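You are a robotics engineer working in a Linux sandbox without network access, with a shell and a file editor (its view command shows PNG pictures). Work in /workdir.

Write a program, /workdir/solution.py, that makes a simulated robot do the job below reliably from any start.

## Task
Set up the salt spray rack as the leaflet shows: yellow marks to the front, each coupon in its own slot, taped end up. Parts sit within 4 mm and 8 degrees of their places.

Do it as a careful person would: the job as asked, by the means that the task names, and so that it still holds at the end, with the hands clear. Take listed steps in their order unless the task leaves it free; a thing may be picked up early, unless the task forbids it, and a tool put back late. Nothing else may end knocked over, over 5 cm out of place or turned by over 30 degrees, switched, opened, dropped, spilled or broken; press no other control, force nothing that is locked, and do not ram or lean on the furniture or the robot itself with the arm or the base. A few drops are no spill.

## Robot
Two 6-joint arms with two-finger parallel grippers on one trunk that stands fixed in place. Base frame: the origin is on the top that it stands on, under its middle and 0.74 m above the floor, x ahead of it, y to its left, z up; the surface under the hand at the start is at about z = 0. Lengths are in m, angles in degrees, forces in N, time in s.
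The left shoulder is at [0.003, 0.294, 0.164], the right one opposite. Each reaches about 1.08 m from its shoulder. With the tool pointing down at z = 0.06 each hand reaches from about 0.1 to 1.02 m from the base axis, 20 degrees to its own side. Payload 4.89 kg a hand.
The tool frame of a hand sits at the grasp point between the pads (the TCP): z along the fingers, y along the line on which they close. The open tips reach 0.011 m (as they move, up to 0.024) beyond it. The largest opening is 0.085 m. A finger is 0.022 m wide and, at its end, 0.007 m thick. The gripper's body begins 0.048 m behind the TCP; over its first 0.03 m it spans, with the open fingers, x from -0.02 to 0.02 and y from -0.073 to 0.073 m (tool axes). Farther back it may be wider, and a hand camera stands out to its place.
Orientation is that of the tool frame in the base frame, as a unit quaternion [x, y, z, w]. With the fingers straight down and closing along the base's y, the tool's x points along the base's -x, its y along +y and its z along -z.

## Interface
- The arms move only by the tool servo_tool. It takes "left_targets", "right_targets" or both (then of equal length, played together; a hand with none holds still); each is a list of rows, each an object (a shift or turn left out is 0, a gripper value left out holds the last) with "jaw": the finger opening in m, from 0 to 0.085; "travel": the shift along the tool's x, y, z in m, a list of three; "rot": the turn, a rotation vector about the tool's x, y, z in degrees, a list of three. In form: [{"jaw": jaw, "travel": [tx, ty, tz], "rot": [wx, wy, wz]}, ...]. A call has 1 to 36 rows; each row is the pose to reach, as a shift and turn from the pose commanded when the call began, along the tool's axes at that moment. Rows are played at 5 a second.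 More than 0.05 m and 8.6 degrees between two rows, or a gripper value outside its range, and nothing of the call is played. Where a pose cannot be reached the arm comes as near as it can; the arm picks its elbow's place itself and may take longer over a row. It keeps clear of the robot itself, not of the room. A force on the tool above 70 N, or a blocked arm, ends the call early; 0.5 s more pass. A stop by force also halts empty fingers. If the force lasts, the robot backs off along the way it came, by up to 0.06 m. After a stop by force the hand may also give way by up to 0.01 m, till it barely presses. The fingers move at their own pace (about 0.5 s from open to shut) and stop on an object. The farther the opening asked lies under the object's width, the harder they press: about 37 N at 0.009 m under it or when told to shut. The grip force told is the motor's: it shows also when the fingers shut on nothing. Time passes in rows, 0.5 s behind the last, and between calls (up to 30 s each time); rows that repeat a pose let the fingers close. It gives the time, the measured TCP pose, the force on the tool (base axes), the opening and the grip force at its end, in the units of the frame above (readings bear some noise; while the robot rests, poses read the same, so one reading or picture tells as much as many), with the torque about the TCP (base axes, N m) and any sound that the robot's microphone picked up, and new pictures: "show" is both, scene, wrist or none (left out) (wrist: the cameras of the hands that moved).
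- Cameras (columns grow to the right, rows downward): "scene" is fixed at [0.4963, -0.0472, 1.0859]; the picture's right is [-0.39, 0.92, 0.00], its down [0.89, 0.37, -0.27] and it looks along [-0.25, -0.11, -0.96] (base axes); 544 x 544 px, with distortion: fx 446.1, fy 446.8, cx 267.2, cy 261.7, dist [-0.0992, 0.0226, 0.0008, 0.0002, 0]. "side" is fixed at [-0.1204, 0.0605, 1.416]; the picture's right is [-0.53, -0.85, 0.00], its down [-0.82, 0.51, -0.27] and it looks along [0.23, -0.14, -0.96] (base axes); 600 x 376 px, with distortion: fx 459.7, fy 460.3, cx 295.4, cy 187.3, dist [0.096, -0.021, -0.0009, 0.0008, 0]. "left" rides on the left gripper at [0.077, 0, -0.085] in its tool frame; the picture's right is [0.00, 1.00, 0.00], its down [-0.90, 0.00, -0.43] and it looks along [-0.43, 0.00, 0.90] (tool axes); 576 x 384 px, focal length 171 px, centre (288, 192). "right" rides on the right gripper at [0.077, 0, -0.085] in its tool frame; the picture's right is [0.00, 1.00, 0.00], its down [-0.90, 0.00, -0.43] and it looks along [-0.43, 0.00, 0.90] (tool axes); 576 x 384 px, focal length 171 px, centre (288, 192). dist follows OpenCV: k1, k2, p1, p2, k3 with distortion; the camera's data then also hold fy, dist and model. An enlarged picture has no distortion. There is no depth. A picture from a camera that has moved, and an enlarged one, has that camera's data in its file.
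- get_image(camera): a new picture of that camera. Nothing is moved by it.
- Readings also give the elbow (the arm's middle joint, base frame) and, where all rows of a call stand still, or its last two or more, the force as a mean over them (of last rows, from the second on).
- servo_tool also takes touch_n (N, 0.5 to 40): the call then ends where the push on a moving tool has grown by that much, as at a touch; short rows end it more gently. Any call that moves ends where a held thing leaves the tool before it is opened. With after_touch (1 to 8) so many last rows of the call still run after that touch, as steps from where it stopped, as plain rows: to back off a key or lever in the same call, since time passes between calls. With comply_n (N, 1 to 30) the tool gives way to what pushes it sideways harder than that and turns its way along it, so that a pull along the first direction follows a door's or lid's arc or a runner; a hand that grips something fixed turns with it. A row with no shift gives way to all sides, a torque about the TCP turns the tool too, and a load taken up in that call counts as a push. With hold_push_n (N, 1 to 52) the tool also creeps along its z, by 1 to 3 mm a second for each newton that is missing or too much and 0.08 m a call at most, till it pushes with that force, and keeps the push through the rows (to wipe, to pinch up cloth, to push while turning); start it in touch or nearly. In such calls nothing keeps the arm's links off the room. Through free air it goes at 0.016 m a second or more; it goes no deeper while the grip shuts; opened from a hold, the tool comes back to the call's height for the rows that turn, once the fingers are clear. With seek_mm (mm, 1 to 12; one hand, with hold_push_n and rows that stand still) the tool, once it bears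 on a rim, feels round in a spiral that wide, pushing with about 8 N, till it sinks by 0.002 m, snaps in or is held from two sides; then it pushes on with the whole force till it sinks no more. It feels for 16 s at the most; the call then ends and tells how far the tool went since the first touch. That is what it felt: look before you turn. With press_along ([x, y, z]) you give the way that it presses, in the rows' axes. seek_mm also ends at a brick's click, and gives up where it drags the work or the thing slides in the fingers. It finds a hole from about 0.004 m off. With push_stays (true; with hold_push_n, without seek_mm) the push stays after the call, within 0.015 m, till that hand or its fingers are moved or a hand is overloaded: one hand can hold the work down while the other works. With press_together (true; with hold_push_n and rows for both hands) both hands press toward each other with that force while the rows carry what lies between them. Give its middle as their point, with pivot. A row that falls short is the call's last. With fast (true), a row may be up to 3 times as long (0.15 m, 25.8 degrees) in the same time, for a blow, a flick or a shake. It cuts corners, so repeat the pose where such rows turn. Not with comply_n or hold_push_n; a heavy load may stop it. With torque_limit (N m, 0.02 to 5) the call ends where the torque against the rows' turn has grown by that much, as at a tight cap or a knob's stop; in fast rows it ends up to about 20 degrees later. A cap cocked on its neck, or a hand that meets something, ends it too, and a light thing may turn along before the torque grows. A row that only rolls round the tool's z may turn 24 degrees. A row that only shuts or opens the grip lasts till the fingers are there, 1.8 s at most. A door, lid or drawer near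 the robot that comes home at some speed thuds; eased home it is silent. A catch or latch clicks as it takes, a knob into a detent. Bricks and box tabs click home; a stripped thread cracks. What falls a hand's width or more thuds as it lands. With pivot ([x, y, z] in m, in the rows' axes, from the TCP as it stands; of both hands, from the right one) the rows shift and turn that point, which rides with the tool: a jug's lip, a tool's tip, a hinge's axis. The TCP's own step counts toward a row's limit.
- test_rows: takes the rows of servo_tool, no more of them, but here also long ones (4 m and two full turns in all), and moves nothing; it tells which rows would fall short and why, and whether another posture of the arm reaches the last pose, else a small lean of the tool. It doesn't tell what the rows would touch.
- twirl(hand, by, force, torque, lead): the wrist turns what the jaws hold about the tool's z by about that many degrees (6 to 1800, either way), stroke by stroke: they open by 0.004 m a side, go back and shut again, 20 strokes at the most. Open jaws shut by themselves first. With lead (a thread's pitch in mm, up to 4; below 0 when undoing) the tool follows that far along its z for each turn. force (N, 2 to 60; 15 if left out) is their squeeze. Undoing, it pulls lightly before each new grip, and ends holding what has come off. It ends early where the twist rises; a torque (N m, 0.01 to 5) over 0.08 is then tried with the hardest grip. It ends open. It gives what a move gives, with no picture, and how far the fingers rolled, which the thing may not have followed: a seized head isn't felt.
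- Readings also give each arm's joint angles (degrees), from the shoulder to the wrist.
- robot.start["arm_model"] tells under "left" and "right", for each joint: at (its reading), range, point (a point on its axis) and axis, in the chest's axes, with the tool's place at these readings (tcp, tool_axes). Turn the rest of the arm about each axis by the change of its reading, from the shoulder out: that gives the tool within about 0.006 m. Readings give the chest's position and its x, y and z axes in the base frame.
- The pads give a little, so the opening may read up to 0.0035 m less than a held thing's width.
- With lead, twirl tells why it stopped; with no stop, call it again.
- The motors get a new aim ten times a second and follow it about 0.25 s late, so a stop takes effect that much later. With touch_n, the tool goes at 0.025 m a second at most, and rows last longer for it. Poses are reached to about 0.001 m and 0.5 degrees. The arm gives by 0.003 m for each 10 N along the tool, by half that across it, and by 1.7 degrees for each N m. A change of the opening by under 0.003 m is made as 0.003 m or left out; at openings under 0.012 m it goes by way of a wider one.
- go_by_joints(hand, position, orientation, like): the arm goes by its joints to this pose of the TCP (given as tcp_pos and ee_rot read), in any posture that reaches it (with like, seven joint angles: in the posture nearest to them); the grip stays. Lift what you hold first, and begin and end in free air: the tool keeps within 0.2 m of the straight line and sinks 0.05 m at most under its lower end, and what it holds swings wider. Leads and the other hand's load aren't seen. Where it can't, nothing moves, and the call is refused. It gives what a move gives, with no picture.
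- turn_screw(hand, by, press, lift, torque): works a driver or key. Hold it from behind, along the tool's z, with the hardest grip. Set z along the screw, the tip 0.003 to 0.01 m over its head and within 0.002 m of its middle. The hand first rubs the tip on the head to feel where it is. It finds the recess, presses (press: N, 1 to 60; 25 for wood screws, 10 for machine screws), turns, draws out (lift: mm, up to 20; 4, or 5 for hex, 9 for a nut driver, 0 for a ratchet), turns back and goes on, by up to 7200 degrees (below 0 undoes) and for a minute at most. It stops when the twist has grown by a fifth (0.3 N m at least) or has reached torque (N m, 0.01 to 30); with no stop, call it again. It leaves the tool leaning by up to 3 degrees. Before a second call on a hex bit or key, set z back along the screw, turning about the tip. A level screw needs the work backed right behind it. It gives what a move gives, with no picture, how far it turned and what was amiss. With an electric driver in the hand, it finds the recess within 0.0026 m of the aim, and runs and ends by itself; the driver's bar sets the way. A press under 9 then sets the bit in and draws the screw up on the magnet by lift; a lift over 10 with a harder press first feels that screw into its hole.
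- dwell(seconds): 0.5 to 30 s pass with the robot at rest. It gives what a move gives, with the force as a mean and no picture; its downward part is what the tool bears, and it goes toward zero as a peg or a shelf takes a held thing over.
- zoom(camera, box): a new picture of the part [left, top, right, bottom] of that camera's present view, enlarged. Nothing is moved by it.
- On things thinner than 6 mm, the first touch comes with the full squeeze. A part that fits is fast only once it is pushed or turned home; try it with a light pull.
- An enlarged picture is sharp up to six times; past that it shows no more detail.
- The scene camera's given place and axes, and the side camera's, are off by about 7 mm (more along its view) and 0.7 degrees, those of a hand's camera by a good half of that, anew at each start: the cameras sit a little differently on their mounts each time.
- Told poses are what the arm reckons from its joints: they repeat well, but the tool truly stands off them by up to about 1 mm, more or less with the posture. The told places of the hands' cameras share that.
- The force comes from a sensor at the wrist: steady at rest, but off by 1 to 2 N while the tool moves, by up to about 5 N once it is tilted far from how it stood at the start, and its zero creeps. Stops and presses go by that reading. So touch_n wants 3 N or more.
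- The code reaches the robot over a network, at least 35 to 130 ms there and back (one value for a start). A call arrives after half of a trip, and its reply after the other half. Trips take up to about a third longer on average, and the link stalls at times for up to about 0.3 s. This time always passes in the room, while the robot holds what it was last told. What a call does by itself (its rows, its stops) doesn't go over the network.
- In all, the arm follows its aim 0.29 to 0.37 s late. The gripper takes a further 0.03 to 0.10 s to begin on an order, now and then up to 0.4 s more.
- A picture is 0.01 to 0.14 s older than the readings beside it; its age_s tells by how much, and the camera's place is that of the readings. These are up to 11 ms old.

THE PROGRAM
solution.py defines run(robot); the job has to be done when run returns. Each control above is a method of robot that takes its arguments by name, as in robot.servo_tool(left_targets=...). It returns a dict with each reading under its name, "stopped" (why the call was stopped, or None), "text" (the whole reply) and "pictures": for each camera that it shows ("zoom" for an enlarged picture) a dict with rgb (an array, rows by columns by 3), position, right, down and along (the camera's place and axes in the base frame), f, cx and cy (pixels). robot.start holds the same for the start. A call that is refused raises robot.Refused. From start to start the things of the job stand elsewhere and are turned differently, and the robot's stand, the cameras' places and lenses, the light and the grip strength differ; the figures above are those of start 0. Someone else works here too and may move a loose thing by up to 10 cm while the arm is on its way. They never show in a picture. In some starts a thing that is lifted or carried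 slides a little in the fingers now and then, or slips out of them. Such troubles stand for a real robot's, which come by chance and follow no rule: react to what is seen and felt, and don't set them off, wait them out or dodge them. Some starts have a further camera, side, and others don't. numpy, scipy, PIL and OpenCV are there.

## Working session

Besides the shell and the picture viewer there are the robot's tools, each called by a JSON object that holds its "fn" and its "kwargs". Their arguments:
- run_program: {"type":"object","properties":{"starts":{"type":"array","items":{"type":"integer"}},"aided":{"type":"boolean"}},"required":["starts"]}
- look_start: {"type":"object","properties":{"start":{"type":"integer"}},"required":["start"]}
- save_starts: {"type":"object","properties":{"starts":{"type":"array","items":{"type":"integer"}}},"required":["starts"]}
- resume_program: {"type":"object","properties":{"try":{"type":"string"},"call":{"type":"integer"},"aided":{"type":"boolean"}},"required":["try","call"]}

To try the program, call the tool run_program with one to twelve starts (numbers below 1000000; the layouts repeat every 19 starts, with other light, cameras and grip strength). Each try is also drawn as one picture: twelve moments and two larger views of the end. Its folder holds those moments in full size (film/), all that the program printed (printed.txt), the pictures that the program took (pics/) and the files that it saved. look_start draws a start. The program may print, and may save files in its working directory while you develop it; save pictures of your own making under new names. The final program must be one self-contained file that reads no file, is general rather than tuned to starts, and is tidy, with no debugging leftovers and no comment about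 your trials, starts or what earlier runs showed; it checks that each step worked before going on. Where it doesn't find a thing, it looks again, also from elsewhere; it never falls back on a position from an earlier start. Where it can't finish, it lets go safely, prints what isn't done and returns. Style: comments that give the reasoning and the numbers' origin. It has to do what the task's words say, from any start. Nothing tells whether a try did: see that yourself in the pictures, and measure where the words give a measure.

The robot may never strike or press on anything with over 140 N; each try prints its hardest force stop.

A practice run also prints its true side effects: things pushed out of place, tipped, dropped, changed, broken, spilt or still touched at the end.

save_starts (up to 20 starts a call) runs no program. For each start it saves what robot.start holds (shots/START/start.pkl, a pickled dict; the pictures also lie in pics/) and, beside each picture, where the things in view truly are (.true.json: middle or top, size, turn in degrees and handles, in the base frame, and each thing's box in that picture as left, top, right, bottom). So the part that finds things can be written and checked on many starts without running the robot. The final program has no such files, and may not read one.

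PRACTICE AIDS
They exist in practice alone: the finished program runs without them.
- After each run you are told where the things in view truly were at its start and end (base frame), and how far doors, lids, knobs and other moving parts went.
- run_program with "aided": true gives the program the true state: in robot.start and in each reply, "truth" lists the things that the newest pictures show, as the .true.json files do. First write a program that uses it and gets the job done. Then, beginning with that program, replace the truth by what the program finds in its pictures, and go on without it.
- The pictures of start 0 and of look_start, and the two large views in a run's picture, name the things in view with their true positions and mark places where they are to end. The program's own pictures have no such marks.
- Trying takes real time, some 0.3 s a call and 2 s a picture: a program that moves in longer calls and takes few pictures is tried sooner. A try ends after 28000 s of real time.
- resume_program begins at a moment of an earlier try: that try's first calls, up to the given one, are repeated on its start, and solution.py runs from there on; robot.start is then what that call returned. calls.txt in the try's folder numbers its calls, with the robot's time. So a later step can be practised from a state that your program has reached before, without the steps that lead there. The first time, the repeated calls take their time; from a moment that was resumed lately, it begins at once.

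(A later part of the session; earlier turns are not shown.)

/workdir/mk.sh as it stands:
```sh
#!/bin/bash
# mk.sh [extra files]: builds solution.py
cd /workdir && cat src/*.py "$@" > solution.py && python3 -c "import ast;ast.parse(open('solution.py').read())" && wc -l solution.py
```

{"fn": "run_program", "kwargs": {"starts": [8999,9000,9001,9002,9003,9004,9005,9007,9010,9014,9020,9023]}}

```text
start 8999: the program ran to its end; ended at 821 s after 464 calls; force stops 0; side effects: none; picture: runs/033_start8999/film.png
truly, at the start (base frame, m): salt rack base middle [0.254, 0.025, 0.017], turned -89.0 degrees; brass test coupon middle [0.349, 0.354, 0.042], turned -77.0 degrees; black test coupon middle [0.264, 0.419, 0.042], turned -77.0 degrees; red test coupon middle [0.367, 0.274, 0.042], turned -77.0 degrees; green test coupon middle [0.301, 0.259, 0.042], turned -77.0 degrees; nickel test coupon middle [0.331, 0.434, 0.042], turned -77.0 degrees; purple test coupon middle [0.283, 0.339, 0.042], turned -77.0 degrees; slotted comb middle [0.253, -0.208, 0.013], turned 172.0 degrees; fog collector middle [0.137, -0.292, 0.038], turned -56.0 degrees; fog funnel middle [0.44, 0.051, 0.036], turned -42.0 degrees; slotted comb middle [0.43, -0.083, 0.013], turned -22.0 degrees; fog collector middle [0.27, -0.422, 0.038], turned -171.0 degrees; fog funnel middle [0.437, -0.383, 0.036], turned 124.0 degrees; leaflet middle [0.628, -0.001, 0.133], turned -89.0 degrees; funnel rest middle [0.41, -0.26, 0.017], turned -90.0 degrees; coupon stand middle [0.316, 0.346, 0.01], turned -77.0 degrees
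truly, at the end (base frame, m): salt rack base middle [0.254, 0.025, 0.017], turned -89.0 degrees; brass test coupon middle [0.234, 0.07, 0.058], turned -89.0 degrees; black test coupon middle [0.264, 0.07, 0.058], turned -89.0 degrees; red test coupon middle [0.294, 0.071, 0.058], turned -89.0 degrees; green test coupon middle [0.235, -0.019, 0.058], turned -89.0 degrees; nickel test coupon middle [0.265, -0.019, 0.058], turned -89.0 degrees; purple test coupon middle [0.295, -0.018, 0.058], turned -89.0 degrees; slotted comb middle [0.254, 0.07, 0.031], turned -89.0 degrees; fog collector middle [0.251, 0.15, 0.056], turned 111.0 degrees; fog funnel middle [0.257, -0.099, 0.103], turned -72.0 degrees; slotted comb middle [0.255, -0.018, 0.031], turned -89.0 degrees; fog collector middle [0.257, -0.1, 0.056], turned -140.0 degrees; fog funnel middle [0.251, 0.15, 0.103], turned -177.0 degrees
The rack is set up.

start 9000: the program ran to its end; ended at 940 s after 538 calls; force stops 0; side effects: none; picture: runs/033_start9000/film.png
truly, at the start (base frame, m): salt rack base middle [0.193, 0.06, 0.017], turned -88.0 degrees; brass test coupon middle [0.359, 0.449, 0.042], turned -111.0 degrees; black test coupon middle [0.325, 0.55, 0.042], turned -111.0 degrees; red test coupon middle [0.329, 0.373, 0.042], turned -111.0 degrees; green test coupon middle [0.266, 0.397, 0.042], turned -111.0 degrees; nickel test coupon middle [0.388, 0.526, 0.042], turned -111.0 degrees; purple test coupon middle [0.295, 0.474, 0.042], turned -111.0 degrees; slotted comb middle [0.361, 0.247, 0.013], turned -40.0 degrees; fog collector middle [0.204, -0.33, 0.038], turned -42.0 degrees; fog funnel middle [0.34, -0.01, 0.036], turned -175.0 degrees; slotted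 comb middle [0.135, -0.187, 0.013], turned -2.0 degrees; fog collector middle [0.303, -0.178, 0.038], turned 106.0 degrees; fog funnel middle [0.489, -0.184, 0.036], turned -78.0 degrees; coupon stand middle [0.327, 0.461, 0.01], turned -111.0 degrees; leaflet middle [0.585, 0.195, 0.133], turned -101.0 degrees; funnel rest middle [0.41, -0.16, 0.017], turned -90.0 degrees
truly, at the end (base frame, m): salt rack base middle [0.193, 0.06, 0.017], turned -88.0 degrees; brass test coupon middle [0.172, 0.104, 0.058], turned -88.0 degrees; black test coupon middle [0.202, 0.104, 0.058], turned 92.0 degrees; red test coupon middle [0.232, 0.106, 0.058], turned -88.0 degrees; green test coupon middle [0.175, 0.016, 0.058], turned -88.0 degrees; nickel test coupon middle [0.205, 0.017, 0.058], turned 92.0 degrees; purple test coupon middle [0.235, 0.017, 0.058], turned 92.0 degrees; slotted comb middle [0.191, 0.104, 0.031], turned -88.0 degrees; fog collector middle [0.19, 0.185, 0.056], turned -40.0 degrees; fog funnel middle [0.196, -0.064, 0.103], turned 170.0 degrees; slotted comb middle [0.194, 0.016, 0.031], turned -88.0 degrees; fog collector middle [0.197, -0.064, 0.056], turned 93.0 degrees; fog funnel middle [0.189, 0.185, 0.103], turned -34.0 degrees; funnel rest middle [0.41, -0.16, 0.017], turned -90.0 degrees
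Trouble: the collector has slipped out.
The rack is set up.

start 9001: the program ran to its end; ended at 2362 s after 1144 calls; force stops 0; side effects: none; picture: runs/033_start9001/film.png
truly, at the start (base frame, m): salt rack base middle [0.152, 0.186, 0.017], turned 4.0 degrees; brass test coupon middle [0.281, 0.452, 0.042], turned -84.0 degrees; black test coupon middle [0.205, 0.526, 0.042], turned -84.0 degrees; red test coupon middle [0.29, 0.37, 0.042], turned -84.0 degrees; green test coupon middle [0.222, 0.363, 0.042], turned -84.0 degrees; nickel test coupon middle [0.273, 0.533, 0.042], turned -84.0 degrees; purple test coupon middle [0.213, 0.445, 0.042], turned -84.0 degrees; slotted comb middle [0.149, -0.162, 0.013], turned -86.0 degrees; fog collector middle [0.233, -0.008, 0.038], turned -62.0 degrees; fog funnel middle [0.313, -0.255, 0.036], turned -74.0 degrees; slotted comb middle [0.379, -0.069, 0.013], turned 45.0 degrees; fog collector middle [0.418, -0.235, 0.038], turned -55.0 degrees; fog funnel middle [0.306, -0.402, 0.036], turned 114.0 degrees; leaflet middle [0.562, 0.089, 0.133], turned -91.0 degrees; coupon stand middle [0.247, 0.448, 0.01], turned -84.0 degrees
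truly, at the end (base frame, m): salt rack base middle [0.152, 0.186, 0.017], turned 4.0 degrees; brass test coupon middle [0.109, 0.163, 0.058], turned 4.0 degrees; black test coupon middle [0.108, 0.193, 0.058], turned -176.0 degrees; red test coupon middle [0.105, 0.223, 0.058], turned -176.0 degrees; green test coupon middle [0.197, 0.169, 0.058], turned -176.0 degrees; nickel test coupon middle [0.196, 0.199, 0.058], turned 4.0 degrees; purple test coupon middle [0.194, 0.229, 0.058], turned -176.0 degrees; slotted comb middle [0.108, 0.183, 0.031], turned 4.0 degrees; fog collector middle [0.276, 0.195, 0.056], turned -58.0 degrees; fog funnel middle [0.276, 0.196, 0.103], turned -13.0 degrees; slotted comb middle [0.196, 0.189, 0.031], turned 4.0 degrees; fog collector middle [0.027, 0.177, 0.056], turned -66.0 degrees; fog funnel middle [0.026, 0.178, 0.103], turned -111.0 degrees
Trouble: the black has slipped out.
Trouble: there is no black that can be taken.
Trouble: there is no black that can be taken.
Trouble: there is no black that can be taken.
Trouble: there is no black that can be taken.
Trouble: there is no black that can be taken.
Trouble: there is no black that can be taken.
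Trouble: there is no black that can be taken.
Trouble: the green has slipped out.
The rack is set up.

start 9002: the program ran to its end; ended at 895 s after 484 calls; force stops 0; side effects: none; picture: runs/033_start9002/film.png
truly, at the start (base frame, m): salt rack base middle [0.133, 0.004, 0.017], turned -93.0 degrees; brass test coupon middle [0.336, 0.356, 0.042], turned -84.0 degrees; black test coupon middle [0.26, 0.431, 0.042], turned -84.0 degrees; red test coupon middle [0.344, 0.275, 0.042], turned -84.0 degrees; green test coupon middle [0.277, 0.268, 0.042], turned -84.0 degrees; nickel test coupon middle [0.328, 0.438, 0.042], turned -84.0 degrees; purple test coupon middle [0.268, 0.349, 0.042], turned -84.0 degrees; slotted comb middle [0.398, -0.046, 0.013], turned -69.0 degrees; fog collector middle [0.188, -0.485, 0.038], turned 33.0 degrees; fog funnel middle [0.304, -0.186, 0.036], turned 155.0 degrees; slotted comb middle [0.218, -0.332, 0.013], turned 110.0 degrees; fog collector middle [0.58, -0.268, 0.038], turned 95.0 degrees; fog funnel middle [0.448, -0.163, 0.036], turned 167.0 degrees; leaflet middle [0.612, -0.02, 0.133], turned -88.0 degrees; funnel rest middle [0.41, -0.31, 0.017], turned -90.0 degrees; coupon stand middle [0.302, 0.353, 0.01], turned -84.0 degrees
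truly, at the end (base frame, m): salt rack base middle [0.133, 0.004, 0.017], turned -93.0 degrees; brass test coupon middle [0.116, 0.049, 0.058], turned -93.0 degrees; black test coupon middle [0.146, 0.048, 0.058], turned -93.0 degrees; red test coupon middle [0.176, 0.046, 0.058], turned -93.0 degrees; green test coupon middle [0.111, -0.039, 0.058], turned -93.0 degrees; nickel test coupon middle [0.141, -0.042, 0.058], turned -93.0 degrees; purple test coupon middle [0.171, -0.043, 0.058], turned -93.0 degrees; slotted comb middle [0.135, 0.048, 0.031], turned -93.0 degrees; fog collector middle [0.126, -0.121, 0.056], turned -15.0 degrees; fog funnel middle [0.126, -0.121, 0.103], turned -175.0 degrees; slotted comb middle [0.13, -0.041, 0.031], turned -93.0 degrees; fog collector middle [0.14, 0.129, 0.056], turned 167.0 degrees; fog funnel middle [0.139, 0.129, 0.103], turned -148.0 degrees
The rack is set up.

start 9003: the program ran to its end; ended at 919 s after 491 calls; force stops 0; side effects: none; picture: runs/033_start9003/film.png
truly, at the start (base frame, m): salt rack base middle [0.365, -0.048, 0.017], turned -86.0 degrees; brass test coupon middle [0.203, 0.221, 0.042], turned -69.0 degrees; black test coupon middle [0.111, 0.273, 0.042], turned -69.0 degrees; red test coupon middle [0.232, 0.144, 0.042], turned -69.0 degrees; green test coupon middle [0.169, 0.12, 0.042], turned -69.0 degrees; nickel test coupon middle [0.175, 0.297, 0.042], turned -69.0 degrees; purple test coupon middle [0.14, 0.197, 0.042], turned -69.0 degrees; slotted comb middle [0.288, -0.344, 0.013], turned -166.0 degrees; fog collector middle [0.485, -0.331, 0.038], turned -124.0 degrees; fog funnel middle [0.403, -0.565, 0.036], turned 163.0 degrees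; slotted comb middle [0.078, -0.117, 0.013], turned -142.0 degrees; fog funnel middle [0.507, -0.45, 0.036], turned -8.0 degrees; leaflet middle [0.591, -0.049, 0.133], turned -83.0 degrees; funnel rest middle [0.41, -0.36, 0.017], turned -90.0 degrees
truly, at the end (base frame, m): salt rack base middle [0.365, -0.048, 0.017], turned -86.0 degrees; brass test coupon middle [0.342, -0.005, 0.058], turned -86.0 degrees; black test coupon middle [0.372, -0.003, 0.058], turned 94.0 degrees; red test coupon middle [0.401, 0.0, 0.058], turned -86.0 degrees; green test coupon middle [0.348, -0.094, 0.058], turned -86.0 degrees; nickel test coupon middle [0.378, -0.091, 0.058], turned 94.0 degrees; purple test coupon middle [0.408, -0.089, 0.058], turned -86.0 degrees; slotted comb middle [0.361, -0.004, 0.031], turned -86.0 degrees; fog collector middle [0.374, -0.173, 0.056], turned -105.0 degrees; fog funnel middle [0.356, 0.075, 0.103], turned -107.0 degrees; slotted comb middle [0.368, -0.092, 0.031], turned -86.0 degrees; fog collector middle [0.356, 0.076, 0.056], turned -79.0 degrees; fog funnel middle [0.373, -0.173, 0.103], turned 22.0 degrees
The rack is set up.

start 9004: the program ran to its end; ended at 1183 s after 654 calls; force stops 0; side effects: none; picture: runs/033_start9004/film.png
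truly, at the start (base frame, m): salt rack base middle [0.171, 0.245, 0.017], turned 5.0 degrees; brass test coupon middle [0.426, 0.477, 0.042], turned -114.0 degrees; black test coupon middle [0.398, 0.579, 0.042], turned -114.0 degrees; red test coupon middle [0.393, 0.402, 0.042], turned -114.0 degrees; green test coupon middle [0.331, 0.429, 0.042], turned -114.0 degrees; nickel test coupon middle [0.46, 0.551, 0.042], turned -114.0 degrees; purple test coupon middle [0.364, 0.504, 0.042], turned -114.0 degrees; slotted comb middle [0.287, -0.24, 0.013], turned -101.0 degrees; fog collector middle [0.259, -0.01, 0.038], turned -143.0 degrees; fog funnel middle [0.137, 0.074, 0.036], turned -53.0 degrees; slotted comb middle [0.019, -0.116, 0.013], turned 135.0 degrees; fog collector middle [0.272, -0.114, 0.038], turned 41.0 degrees; fog funnel middle [0.315, 0.074, 0.036], turned 10.0 degrees; leaflet middle [0.6, 0.037, 0.133], turned -88.0 degrees; funnel rest middle [0.41, -0.16, 0.017], turned -90.0 degrees; coupon stand middle [0.395, 0.49, 0.01], turned -114.0 degrees
truly, at the end (base frame, m): salt rack base middle [0.171, 0.245, 0.017], turned 5.0 degrees; brass test coupon middle [0.13, 0.222, 0.058], turned 5.0 degrees; black test coupon middle [0.127, 0.252, 0.058], turned 5.0 degrees; red test coupon middle [0.124, 0.282, 0.058], turned -175.0 degrees; green test coupon middle [0.217, 0.229, 0.058], turned -175.0 degrees; nickel test coupon middle [0.214, 0.259, 0.058], turned -175.0 degrees; purple test coupon middle [0.212, 0.289, 0.058], turned -175.0 degrees; slotted comb middle [0.215, 0.248, 0.031], turned 5.0 degrees; fog collector middle [0.047, 0.234, 0.056], turned -109.0 degrees; fog funnel middle [0.047, 0.234, 0.103], turned -37.0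 degrees; slotted comb middle [0.128, 0.242, 0.031], turned 5.0 degrees; fog collector middle [0.296, 0.257, 0.056], turned 166.0 degrees; fog funnel middle [0.296, 0.258, 0.103], turned 19.0 degrees
Trouble: the black has slipped out.
The rack is set up.

start 9005: the program ran to its end; ended at 846 s after 467 calls; force stops 0; side effects: none; picture: runs/033_start9005/film.png
truly, at the start (base frame, m): salt rack base middle [0.311, 0.083, 0.017], turned -91.0 degrees; brass test coupon middle [0.333, 0.45, 0.042], turned -65.0 degrees; black test coupon middle [0.236, 0.495, 0.042], turned -65.0 degrees; red test coupon middle [0.368, 0.375, 0.042], turned -65.0 degrees; green test coupon middle [0.306, 0.346, 0.042], turned -65.0 degrees; nickel test coupon middle [0.298, 0.524, 0.042], turned -65.0 degrees; purple test coupon middle [0.271, 0.421, 0.042], turned -65.0 degrees; slotted comb middle [0.131, 0.065, 0.013], turned 59.0 degrees; fog collector middle [0.256, -0.357, 0.038], turned 111.0 degrees; fog funnel middle [0.548, -0.259, 0.036], turned 30.0 degrees; slotted comb middle [0.174, -0.147, 0.013], turned -125.0 degrees; fog collector middle [0.324, -0.317, 0.038], turned 65.0 degrees; fog funnel middle [0.47, -0.083, 0.036], turned 173.0 degrees; leaflet middle [0.58, 0.202, 0.133], turned -104.0 degrees; funnel rest middle [0.41, -0.21, 0.017], turned -90.0 degrees; coupon stand middle [0.302, 0.435, 0.01], turned -65.0 degrees
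truly, at the end (base frame, m): salt rack base middle [0.311, 0.083, 0.017], turned -91.0 degrees; brass test coupon middle [0.292, 0.127, 0.058], turned -91.0 degrees; black test coupon middle [0.322, 0.127, 0.058], turned 89.0 degrees; red test coupon middle [0.352, 0.126, 0.058], turned -91.0 degrees; green test coupon middle [0.292, 0.04, 0.058], turned -91.0 degrees; nickel test coupon middle [0.321, 0.038, 0.058], turned -91.0 degrees; purple test coupon middle [0.351, 0.038, 0.058], turned -91.0 degrees; slotted comb middle [0.312, 0.127, 0.031], turned -91.0 degrees; fog collector middle [0.313, 0.208, 0.056], turned -175.0 degrees; fog funnel middle [0.313, 0.209, 0.103], turned 76.0 degrees; slotted comb middle [0.311, 0.039, 0.031], turned -91.0 degrees; fog collector middle [0.309, -0.042, 0.056], turned 108.0 degrees; fog funnel middle [0.31, -0.042, 0.103], turned 174.0 degrees
The rack is set up.

start 9007: the program ran to its end; ended at 867 s after 469 calls; force stops 0; side effects: none; picture: runs/033_start9007/film.png
truly, at the start (base frame, m): salt rack base middle [0.21, 0.181, 0.017], turned 165.0 degrees; brass test coupon middle [0.36, 0.491, 0.042], turned -92.0 degrees; black test coupon middle [0.295, 0.576, 0.042], turned -92.0 degrees; red test coupon middle [0.356, 0.409, 0.042], turned -92.0 degrees; green test coupon middle [0.288, 0.412, 0.042], turned -92.0 degrees; nickel test coupon middle [0.363, 0.573, 0.042], turned -92.0 degrees; purple test coupon middle [0.292, 0.494, 0.042], turned -92.0 degrees; slotted comb middle [0.448, -0.018, 0.013], turned -99.0 degrees; fog collector middle [0.594, -0.08, 0.038], turned 175.0 degrees; fog funnel middle [0.287, 0.005, 0.036], turned 89.0 degrees; slotted comb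 middle [0.164, -0.036, 0.013], turned 50.0 degrees; fog collector middle [0.127, -0.172, 0.038], turned 166.0 degrees; fog funnel middle [0.195, -0.283, 0.036], turned 76.0 degrees; funnel rest middle [0.41, -0.16, 0.017], turned -90.0 degrees; leaflet middle [0.566, 0.255, 0.133], turned -95.0 degrees; coupon stand middle [0.326, 0.492, 0.01], turned -92.0 degrees
truly, at the end (base frame, m): salt rack base middle [0.21, 0.181, 0.017], turned 165.0 degrees; brass test coupon middle [0.258, 0.189, 0.058], turned 165.0 degrees; black test coupon middle [0.25, 0.16, 0.058], turned 165.0 degrees; red test coupon middle [0.243, 0.131, 0.058], turned 165.0 degrees; green test coupon middle [0.174, 0.211, 0.058], turned -15.0 degrees; nickel test coupon middle [0.165, 0.182, 0.058], turned 165.0 degrees; purple test coupon middle [0.157, 0.153, 0.058], turned 165.0 degrees; slotted comb middle [0.253, 0.17, 0.031], turned 165.0 degrees; fog collector middle [0.331, 0.149, 0.056], turned -155.0 degrees; fog funnel middle [0.33, 0.149, 0.103], turned 90.0 degrees; slotted comb middle [0.168, 0.192, 0.031], turned 165.0 degrees; fog collector middle [0.09, 0.212, 0.056], turned -179.0 degrees; fog funnel middle [0.089, 0.213, 0.103], turned 75.0 degrees
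The rack is set up.

start 9010: the program ran to its end; ended at 841 s after 469 calls; force stops 0; side effects: none; picture: runs/033_start9010/film.png
truly, at the start (base frame, m): salt rack base middle [0.285, 0.154, 0.017], turned -89.0 degrees; brass test coupon middle [0.363, 0.48, 0.042], turned -112.0 degrees; black test coupon middle [0.331, 0.581, 0.042], turned -112.0 degrees; red test coupon middle [0.332, 0.404, 0.042], turned -112.0 degrees; green test coupon middle [0.269, 0.429, 0.042], turned -112.0 degrees; nickel test coupon middle [0.394, 0.556, 0.042], turned -112.0 degrees; purple test coupon middle [0.3, 0.505, 0.042], turned -112.0 degrees; slotted comb middle [0.461, -0.336, 0.013], turned -108.0 degrees; fog collector middle [0.301, -0.043, 0.038], turned 164.0 degrees; fog funnel middle [0.033, -0.165, 0.036], turned 105.0 degrees; slotted comb middle [0.17, -0.124, 0.013], turned -147.0 degrees; fog collector middle [0.138, 0.093, 0.038], turned 13.0 degrees; fog funnel middle [0.449, -0.012, 0.036], turned 121.0 degrees; leaflet middle [0.618, 0.111, 0.133], turned -92.0 degrees; funnel rest middle [0.41, -0.16, 0.017], turned -90.0 degrees; coupon stand middle [0.331, 0.492, 0.01], turned -112.0 degrees
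truly, at the end (base frame, m): salt rack base middle [0.285, 0.154, 0.017], turned -89.0 degrees; brass test coupon middle [0.265, 0.198, 0.058], turned -89.0 degrees; black test coupon middle [0.295, 0.198, 0.058], turned 91.0 degrees; red test coupon middle [0.325, 0.199, 0.058], turned -89.0 degrees; green test coupon middle [0.265, 0.111, 0.058], turned -89.0 degrees; nickel test coupon middle [0.295, 0.111, 0.058], turned -89.0 degrees; purple test coupon middle [0.325, 0.111, 0.058], turned 91.0 degrees; slotted comb middle [0.284, 0.198, 0.031], turned -89.0 degrees; fog collector middle [0.286, 0.03, 0.056], turned 165.0 degrees; fog funnel middle [0.283, 0.28, 0.103], turned 30.0 degrees; slotted comb middle [0.285, 0.111, 0.031], turned -89.0 degrees; fog collector middle [0.283, 0.28, 0.056], turned -1.0 degrees; fog funnel middle [0.286, 0.029, 0.103], turned 137.0 degrees; coupon stand middle [0.331, 0.492, 0.01], turned -112.0 degrees
The rack is set up.

start 9014: the program ran to its end; ended at 915 s after 505 calls; force stops 0; side effects: none; picture: runs/033_start9014/film.png
truly, at the start (base frame, m): salt rack base middle [0.208, 0.186, 0.017], turned -16.0 degrees; brass test coupon middle [0.295, 0.442, 0.042], turned -93.0 degrees; black test coupon middle [0.232, 0.528, 0.042], turned -93.0 degrees; red test coupon middle [0.29, 0.36, 0.042], turned -93.0 degrees; green test coupon middle [0.222, 0.364, 0.042], turned -93.0 degrees; nickel test coupon middle [0.3, 0.524, 0.042], turned -93.0 degrees; purple test coupon middle [0.227, 0.446, 0.042], turned -93.0 degrees; slotted comb middle [0.209, -0.037, 0.013], turned 173.0 degrees; fog collector middle [0.317, -0.043, 0.038], turned 5.0 degrees; fog funnel middle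 [0.057, -0.192, 0.036], turned -138.0 degrees; slotted comb middle [0.526, -0.153, 0.013], turned -39.0 degrees; fog collector middle [0.468, 0.147, 0.038], turned 110.0 degrees; fog funnel middle [0.399, -0.058, 0.036], turned 164.0 degrees; leaflet middle [0.613, 0.15, 0.133], turned -87.0 degrees; funnel rest middle [0.41, -0.16, 0.017], turned -90.0 degrees; coupon stand middle [0.261, 0.444, 0.01], turned -93.0 degrees
truly, at the end (base frame, m): salt rack base middle [0.208, 0.186, 0.017], turned -16.0 degrees; brass test coupon middle [0.159, 0.18, 0.058], turned -16.0 degrees; black test coupon middle [0.168, 0.208, 0.058], turned -16.0 degrees; red test coupon middle [0.177, 0.237, 0.058], turned -16.0 degrees; green test coupon middle [0.245, 0.155, 0.058], turned 164.0 degrees; nickel test coupon middle [0.253, 0.184, 0.058], turned -16.0 degrees; purple test coupon middle [0.261, 0.213, 0.058], turned 164.0 degrees; slotted comb middle [0.166, 0.198, 0.031], turned -16.0 degrees; fog collector middle [0.088, 0.221, 0.056], turned 48.0 degrees; fog funnel middle [0.088, 0.221, 0.103], turned -65.0 degrees; slotted comb middle [0.25, 0.174, 0.031], turned -16.0 degrees; fog collector middle [0.328, 0.152, 0.056], turned 124.0 degrees; fog funnel middle [0.329, 0.152, 0.103], turned -166.0 degrees
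The rack is set up.

start 9020: the program ran to its end; ended at 938 s after 500 calls; force stops 0; side effects: none; picture: runs/033_start9020/film.png
truly, at the start (base frame, m): salt rack base middle [0.152, 0.186, 0.017], turned 4.0 degrees; brass test coupon middle [0.281, 0.452, 0.042], turned -84.0 degrees; black test coupon middle [0.205, 0.526, 0.042], turned -84.0 degrees; red test coupon middle [0.29, 0.37, 0.042], turned -84.0 degrees; green test coupon middle [0.222, 0.363, 0.042], turned -84.0 degrees; nickel test coupon middle [0.273, 0.533, 0.042], turned -84.0 degrees; purple test coupon middle [0.213, 0.445, 0.042], turned -84.0 degrees; slotted comb middle [0.149, -0.162, 0.013], turned -86.0 degrees; fog collector middle [0.233, -0.008, 0.038], turned -62.0 degrees; fog funnel middle [0.313, -0.255, 0.036], turned -74.0 degrees; slotted comb middle [0.379, -0.069, 0.013], turned 45.0 degrees; fog collector middle [0.418, -0.235, 0.038], turned -55.0 degrees; fog funnel middle [0.306, -0.402, 0.036], turned 114.0 degrees; leaflet middle [0.562, 0.089, 0.133], turned -91.0 degrees; coupon stand middle [0.247, 0.448, 0.01], turned -84.0 degrees; funnel rest middle [0.267, -0.202, 0.017], turned -85.0 degrees
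truly, at the end (base frame, m): salt rack base middle [0.152, 0.186, 0.017], turned 4.0 degrees; brass test coupon middle [0.11, 0.164, 0.058], turned 4.0 degrees; black test coupon middle [0.107, 0.194, 0.058], turned 4.0 degrees; red test coupon middle [0.106, 0.224, 0.058], turned -176.0 degrees; green test coupon middle [0.198, 0.169, 0.058], turned -176.0 degrees; nickel test coupon middle [0.196, 0.199, 0.058], turned 4.0 degrees; purple test coupon middle [0.193, 0.229, 0.058], turned -176.0 degrees; slotted comb middle [0.108, 0.183, 0.031], turned 4.0 degrees; fog collector middle [0.276, 0.194, 0.056], turned -43.0 degrees; fog funnel middle [0.276, 0.194, 0.103], turned -51.0 degrees; slotted comb middle [0.196, 0.189, 0.031], turned 4.0 degrees; fog collector middle [0.027, 0.178, 0.056], turned -51.0 degrees; fog funnel middle [0.027, 0.178, 0.103], turned 84.0 degrees
The rack is set up.

start 9023: the program ran to its end; ended at 1035 s after 563 calls; force stops 0; side effects: none; picture: runs/033_start9023/film.png
truly, at the start (base frame, m): salt rack base middle [0.171, 0.245, 0.017], turned 5.0 degrees; brass test coupon middle [0.426, 0.477, 0.042], turned -114.0 degrees; black test coupon middle [0.398, 0.579, 0.042], turned -114.0 degrees; red test coupon middle [0.393, 0.402, 0.042], turned -114.0 degrees; green test coupon middle [0.331, 0.429, 0.042], turned -114.0 degrees; nickel test coupon middle [0.46, 0.551, 0.042], turned -114.0 degrees; purple test coupon middle [0.364, 0.504, 0.042], turned -114.0 degrees; slotted comb middle [0.287, -0.24, 0.013], turned -101.0 degrees; fog collector middle [0.259, -0.01, 0.038], turned -143.0 degrees; fog funnel middle [0.137, 0.074, 0.036], turned -53.0 degrees; slotted comb middle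 [0.019, -0.116, 0.013], turned 135.0 degrees; fog collector middle [0.272, -0.114, 0.038], turned 41.0 degrees; fog funnel middle [0.315, 0.074, 0.036], turned 10.0 degrees; leaflet middle [0.6, 0.037, 0.133], turned -88.0 degrees; funnel rest middle [0.41, -0.16, 0.017], turned -90.0 degrees; coupon stand middle [0.395, 0.49, 0.01], turned -114.0 degrees
truly, at the end (base frame, m): salt rack base middle [0.171, 0.245, 0.017], turned 5.0 degrees; brass test coupon middle [0.129, 0.221, 0.058], turned 5.0 degrees; black test coupon middle [0.126, 0.251, 0.058], turned 5.0 degrees; red test coupon middle [0.124, 0.281, 0.058], turned -175.0 degrees; green test coupon middle [0.218, 0.23, 0.058], turned -175.0 degrees; nickel test coupon middle [0.214, 0.259, 0.058], turned -175.0 degrees; purple test coupon middle [0.212, 0.289, 0.058], turned -175.0 degrees; slotted comb middle [0.216, 0.249, 0.031], turned 5.0 degrees; fog collector middle [0.047, 0.234, 0.056], turned -109.0 degrees; fog funnel middle [0.047, 0.234, 0.103], turned -37.0 degrees; slotted comb middle [0.128, 0.241, 0.031], turned 5.0 degrees; fog collector middle [0.296, 0.257, 0.056], turned 166.0 degrees; fog funnel middle [0.296, 0.256, 0.103], turned 20.0 degrees
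The rack is set up.
```

View /workdir/runs/033_start9001/film.png

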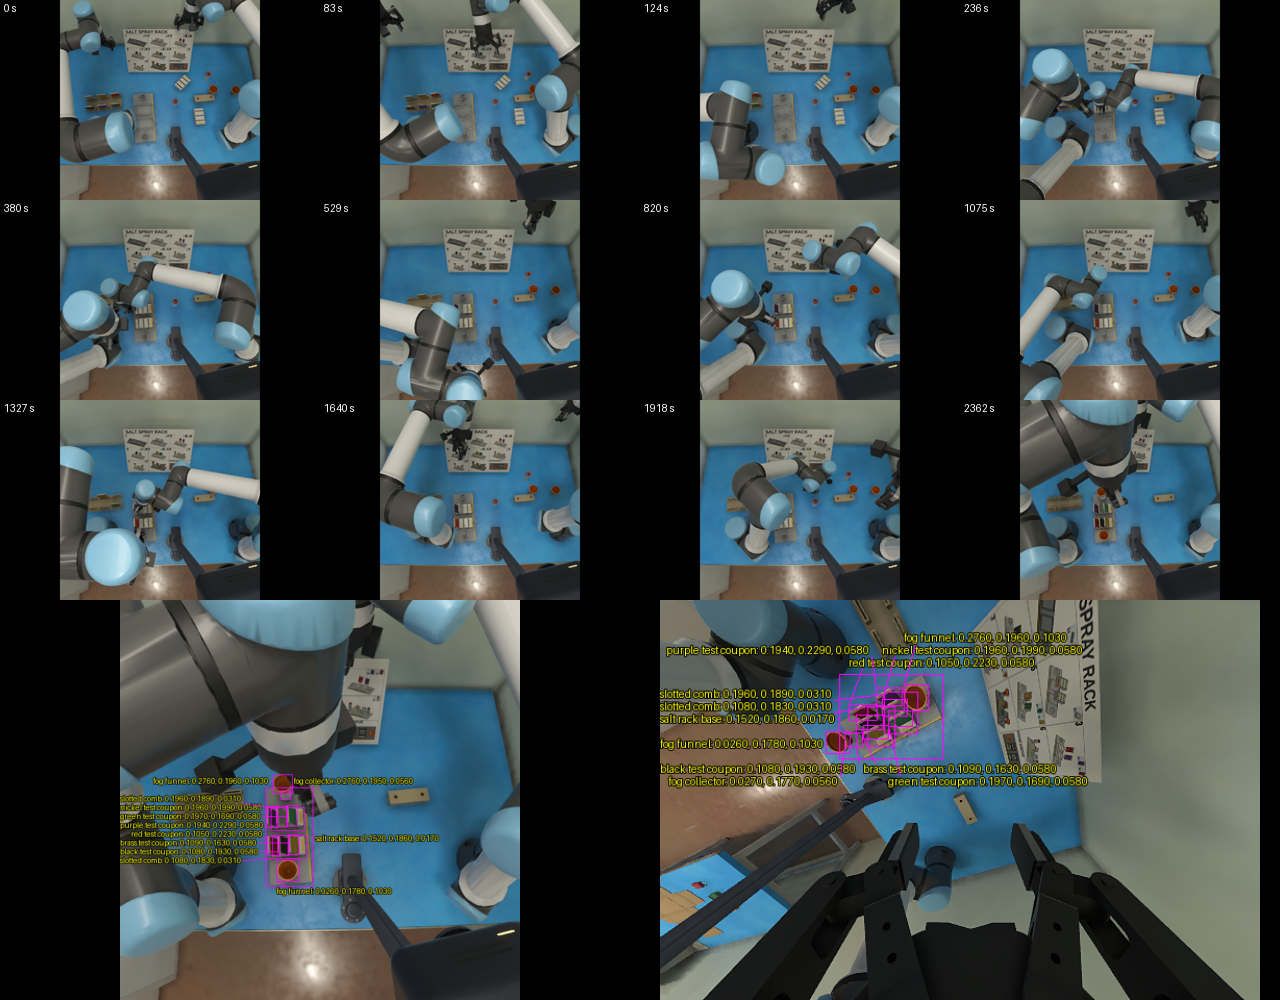

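```bash
cd /workdir; ls runs/033_start9001 runs/033_start9001/film; ls runs/033_start9001/pics | wc -l; ls runs/033_start9001/pics | sed -n 200,206p; cat runs/033_start9001/printed.txt; grep -n "left the tool" runs/033_start9001/calls.txt | cut -c1-250; sed -n 300,303p runs/033_start9001/calls.txt | cut -c1-250; head -c 600 chk4.py
```

```text
runs/033_start9001:
calls.txt
film
film.png
pics
printed.txt
solution.py

runs/033_start9001/film:
00_0s.png
01_83s.png
02_124s.png
03_236s.png
04_380s.png
05_529s.png
06_820s.png
07_1075s.png
08_1327s.png
09_1640s.png
10_1918s.png
11_2362s.png
698
145_zoom.png
149_zoom.json
149_zoom.png
150_zoom.json
150_zoom.png
155_zoom.json
155_zoom.png
Trouble: the black has slipped out.
Trouble: there is no black that can be taken.
Trouble: there is no black that can be taken.
Trouble: there is no black that can be taken.
Trouble: there is no black that can be taken.
Trouble: there is no black that can be taken.
Trouble: there is no black that can be taken.
Trouble: there is no black that can be taken.
Trouble: the green has slipped out.
The rack is set up.
300 621.5 s zoom
301 626.9 s servo_tool
302 628.4 s servo_tool
303 628.5 s zoom
from dev import *
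exec(''.join(open(f'src/{f}.py').read() for f in('10_geom','20_kin','30_solids')))
L=pickle.load(open('runs/003_start12/e1.pkl','rb'))
for l in L:
    if l['tag'] in('comb','coll'):
        q=np.delete(l['q'],2);T,links=skeleton('right',q);H=carried(T,hand_spheres(.085));P,r=link_spheres(links)
        print(q,[round(float(to_links(links,[i],*H)[0]),3) for i in(0,1,2,4)],[round(float(to_links(links,[i],P[:,LINK_OF>=5],r[LINK_OF>=5])[0]),3) for i in(0,1,2)])
```

```bash
cd /workdir && python3 - <<'E'
import cv2,glob,numpy as np,re
calls={int(l.split()[0]):l.split() for l in open('runs/033_start9001/calls.txt') if l[0].isdigit()}
F=sorted(glob.glob('runs/033_start9001/pics/*_zoom.png'),key=lambda f:int(re.findall(r'(\d+)_zoom',f)[0]))
ids=[int(re.findall(r'(\d+)_zoom',f)[0]) for f in F]
sel=[i for i in ids if 470<float(calls[i][1])<640][:20]
ims=[]
for i in sel:
    im=cv2.resize(cv2.imread(f'runs/033_start9001/pics/{i:03d}_zoom.png'),(384,256));cv2.putText(im,f'{i} {calls[i][1]}',(5,20),0,.6,(255,255,255),2);ims.append(im)
while len(ims)%5: ims.append(ims[0]*0)
cv2.imwrite('v/a.png',np.vstack([np.hstack(ims[i:i+5]) for i in range(0,len(ims),5)]))
E
```

```text
Traceback (most recent call last):
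  File "<stdin>", line 5, in <module>
KeyError: 1148
```

View /workdir/v/a.png

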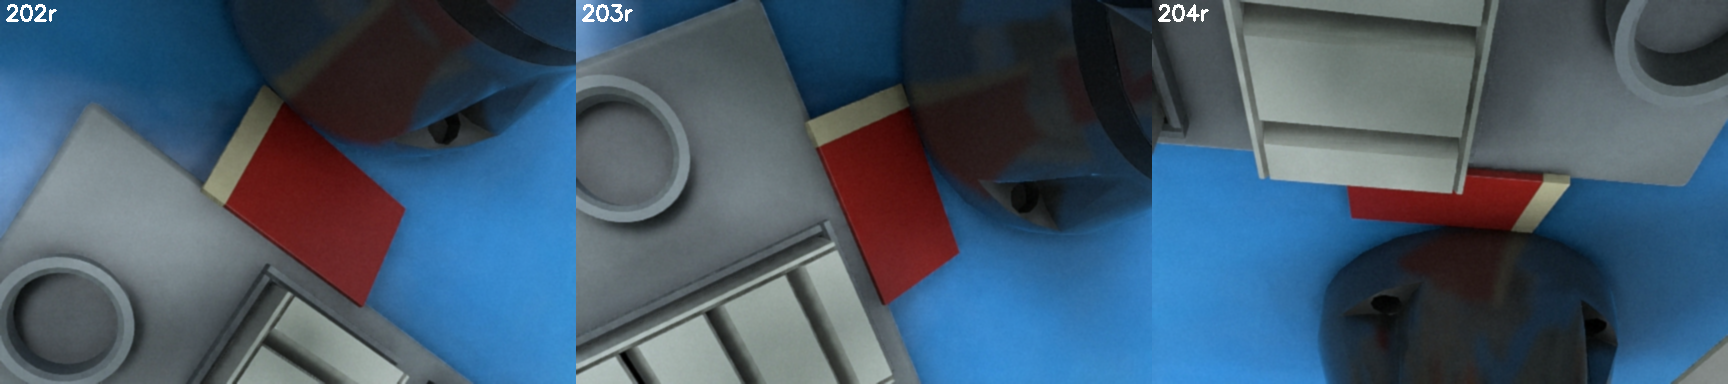

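```bash
cd /workdir && cat > pv.py <<'E'
# pv.py run from to: the zoom pictures of a run between two picture numbers
import cv2,glob,numpy as np,re,sys
r,a,b=sys.argv[1],int(sys.argv[2]),int(sys.argv[3])
ids=sorted(int(re.findall(r'(\d+)_zoom',f)[0]) for f in glob.glob(f'runs/{r}/pics/*_zoom.png'))
ims=[]
for i in [i for i in ids if a<=i<=b][:20]:
    im=cv2.resize(cv2.imread(f'runs/{r}/pics/{i:03d}_zoom.png'),(384,256));cv2.putText(im,f'{i}',(5,20),0,.6,(255,255,255),2);ims.append(im)
while len(ims)%5: ims.append(ims[0]*0)
cv2.imwrite('v/a.png',np.vstack([np.hstack(ims[i:i+5]) for i in range(0,len(ims),5)]))
E
awk '$2>480 && $2<520' runs/033_start9001/calls.txt | head -3; python3 pv.py 033_start9001 232 310
```

```text
224 482.2 s servo_tool
225 482.3 s zoom
226 483.7 s zoom
```

View /workdir/v/a.png

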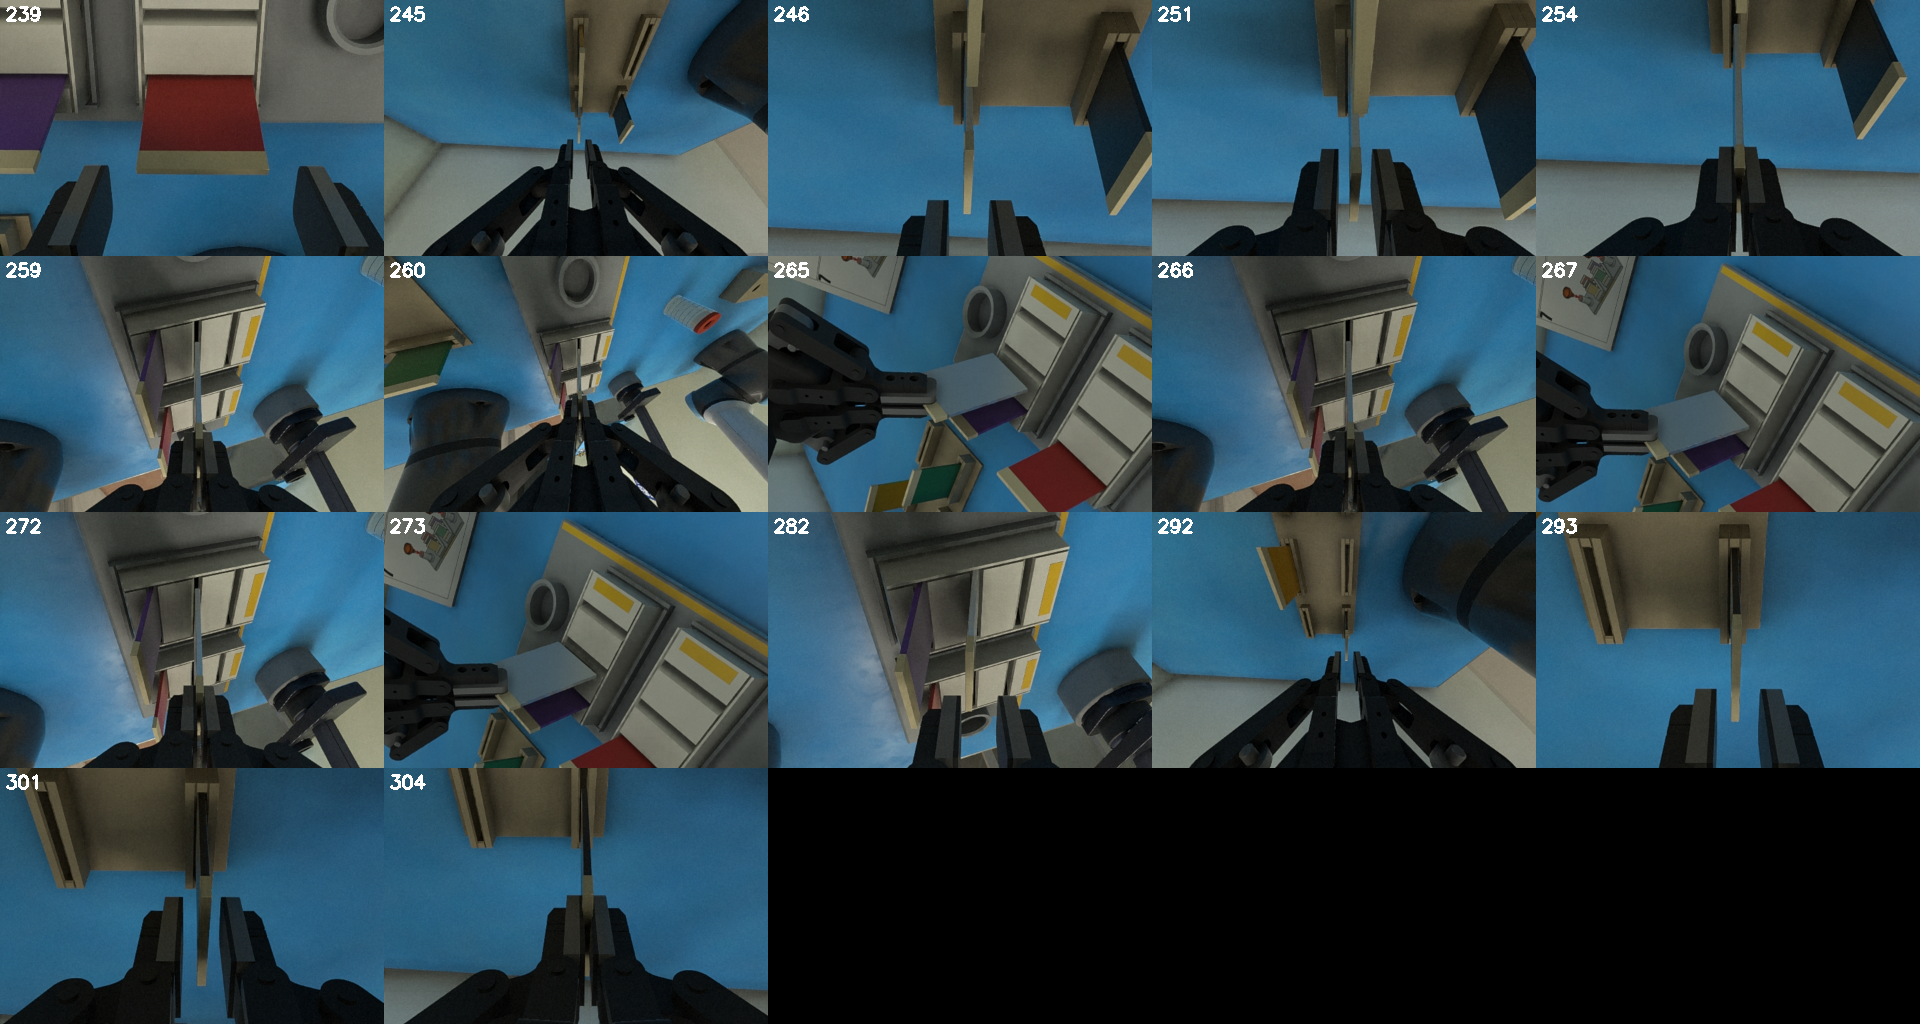

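```bash
cd /workdir && python3 pv.py 033_start9001 305 420
```

```text
(no output)
```

View /workdir/v/a.png

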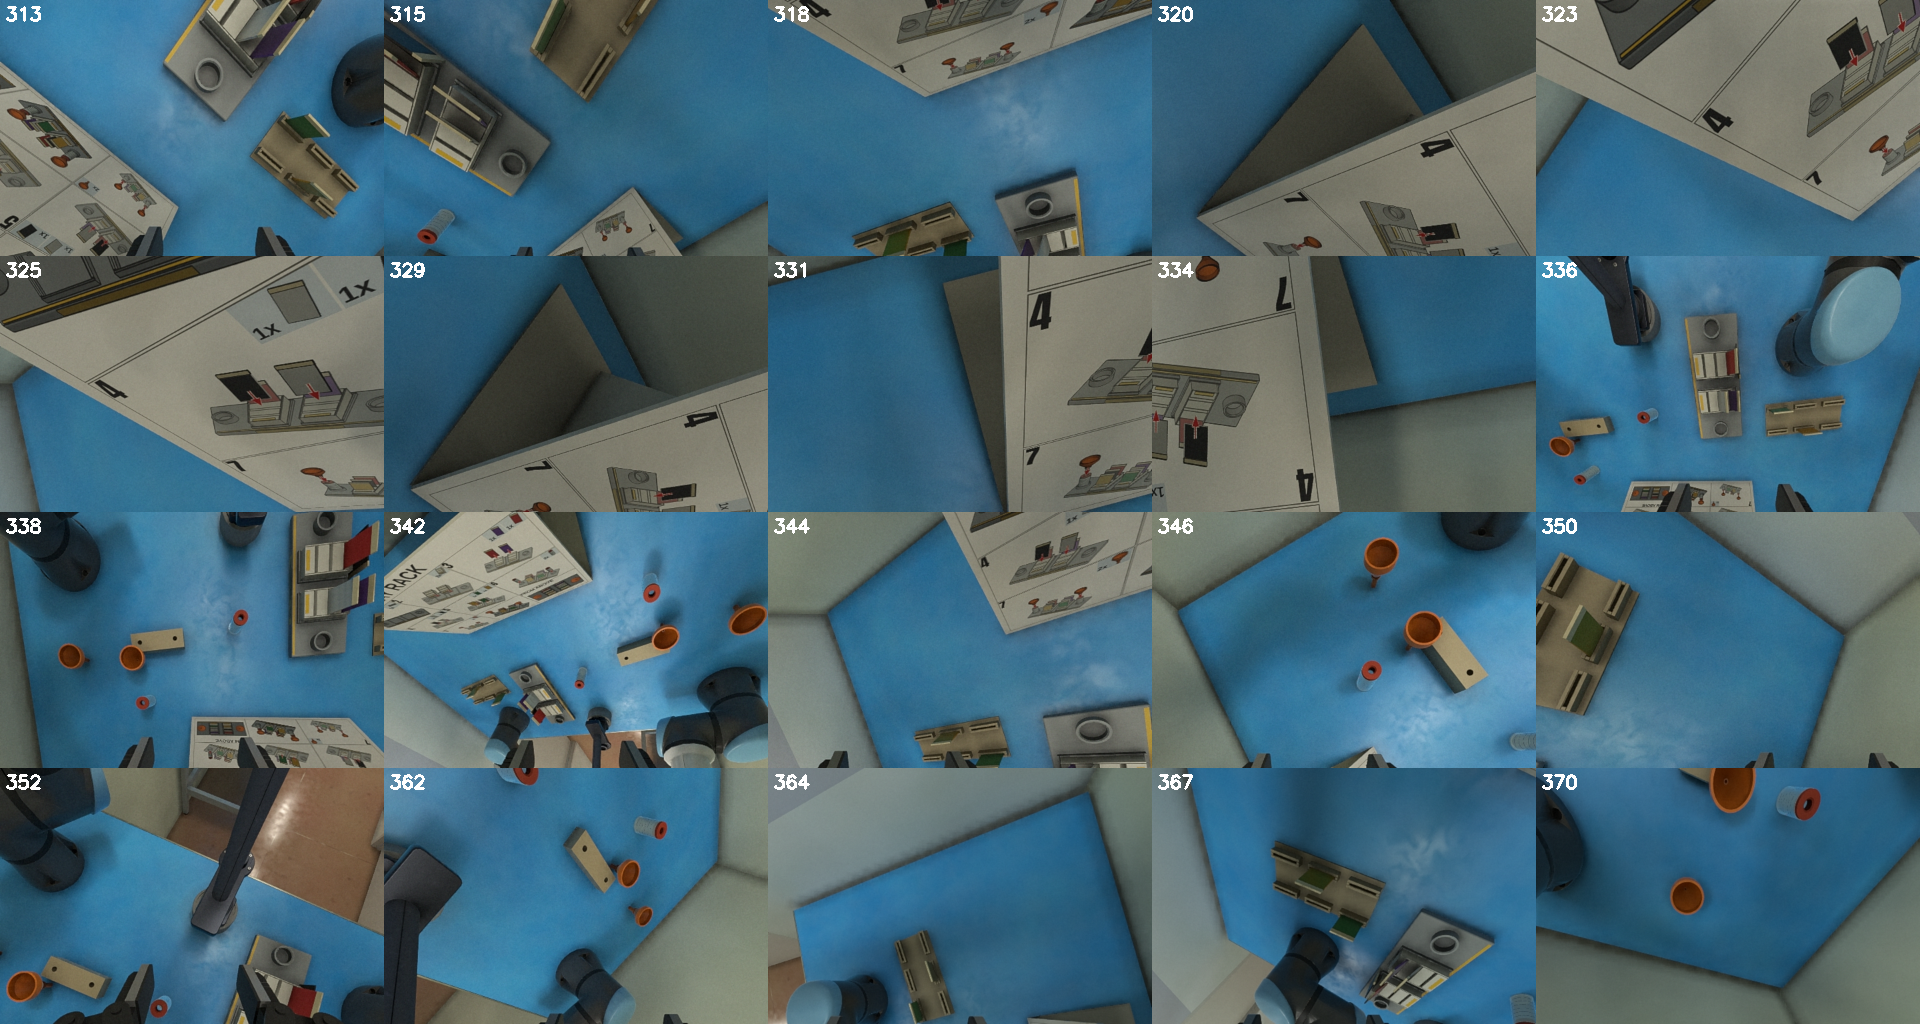

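```bash
cd /workdir && ./mk.sh devtail.py
```

```text
2584 solution.py
```

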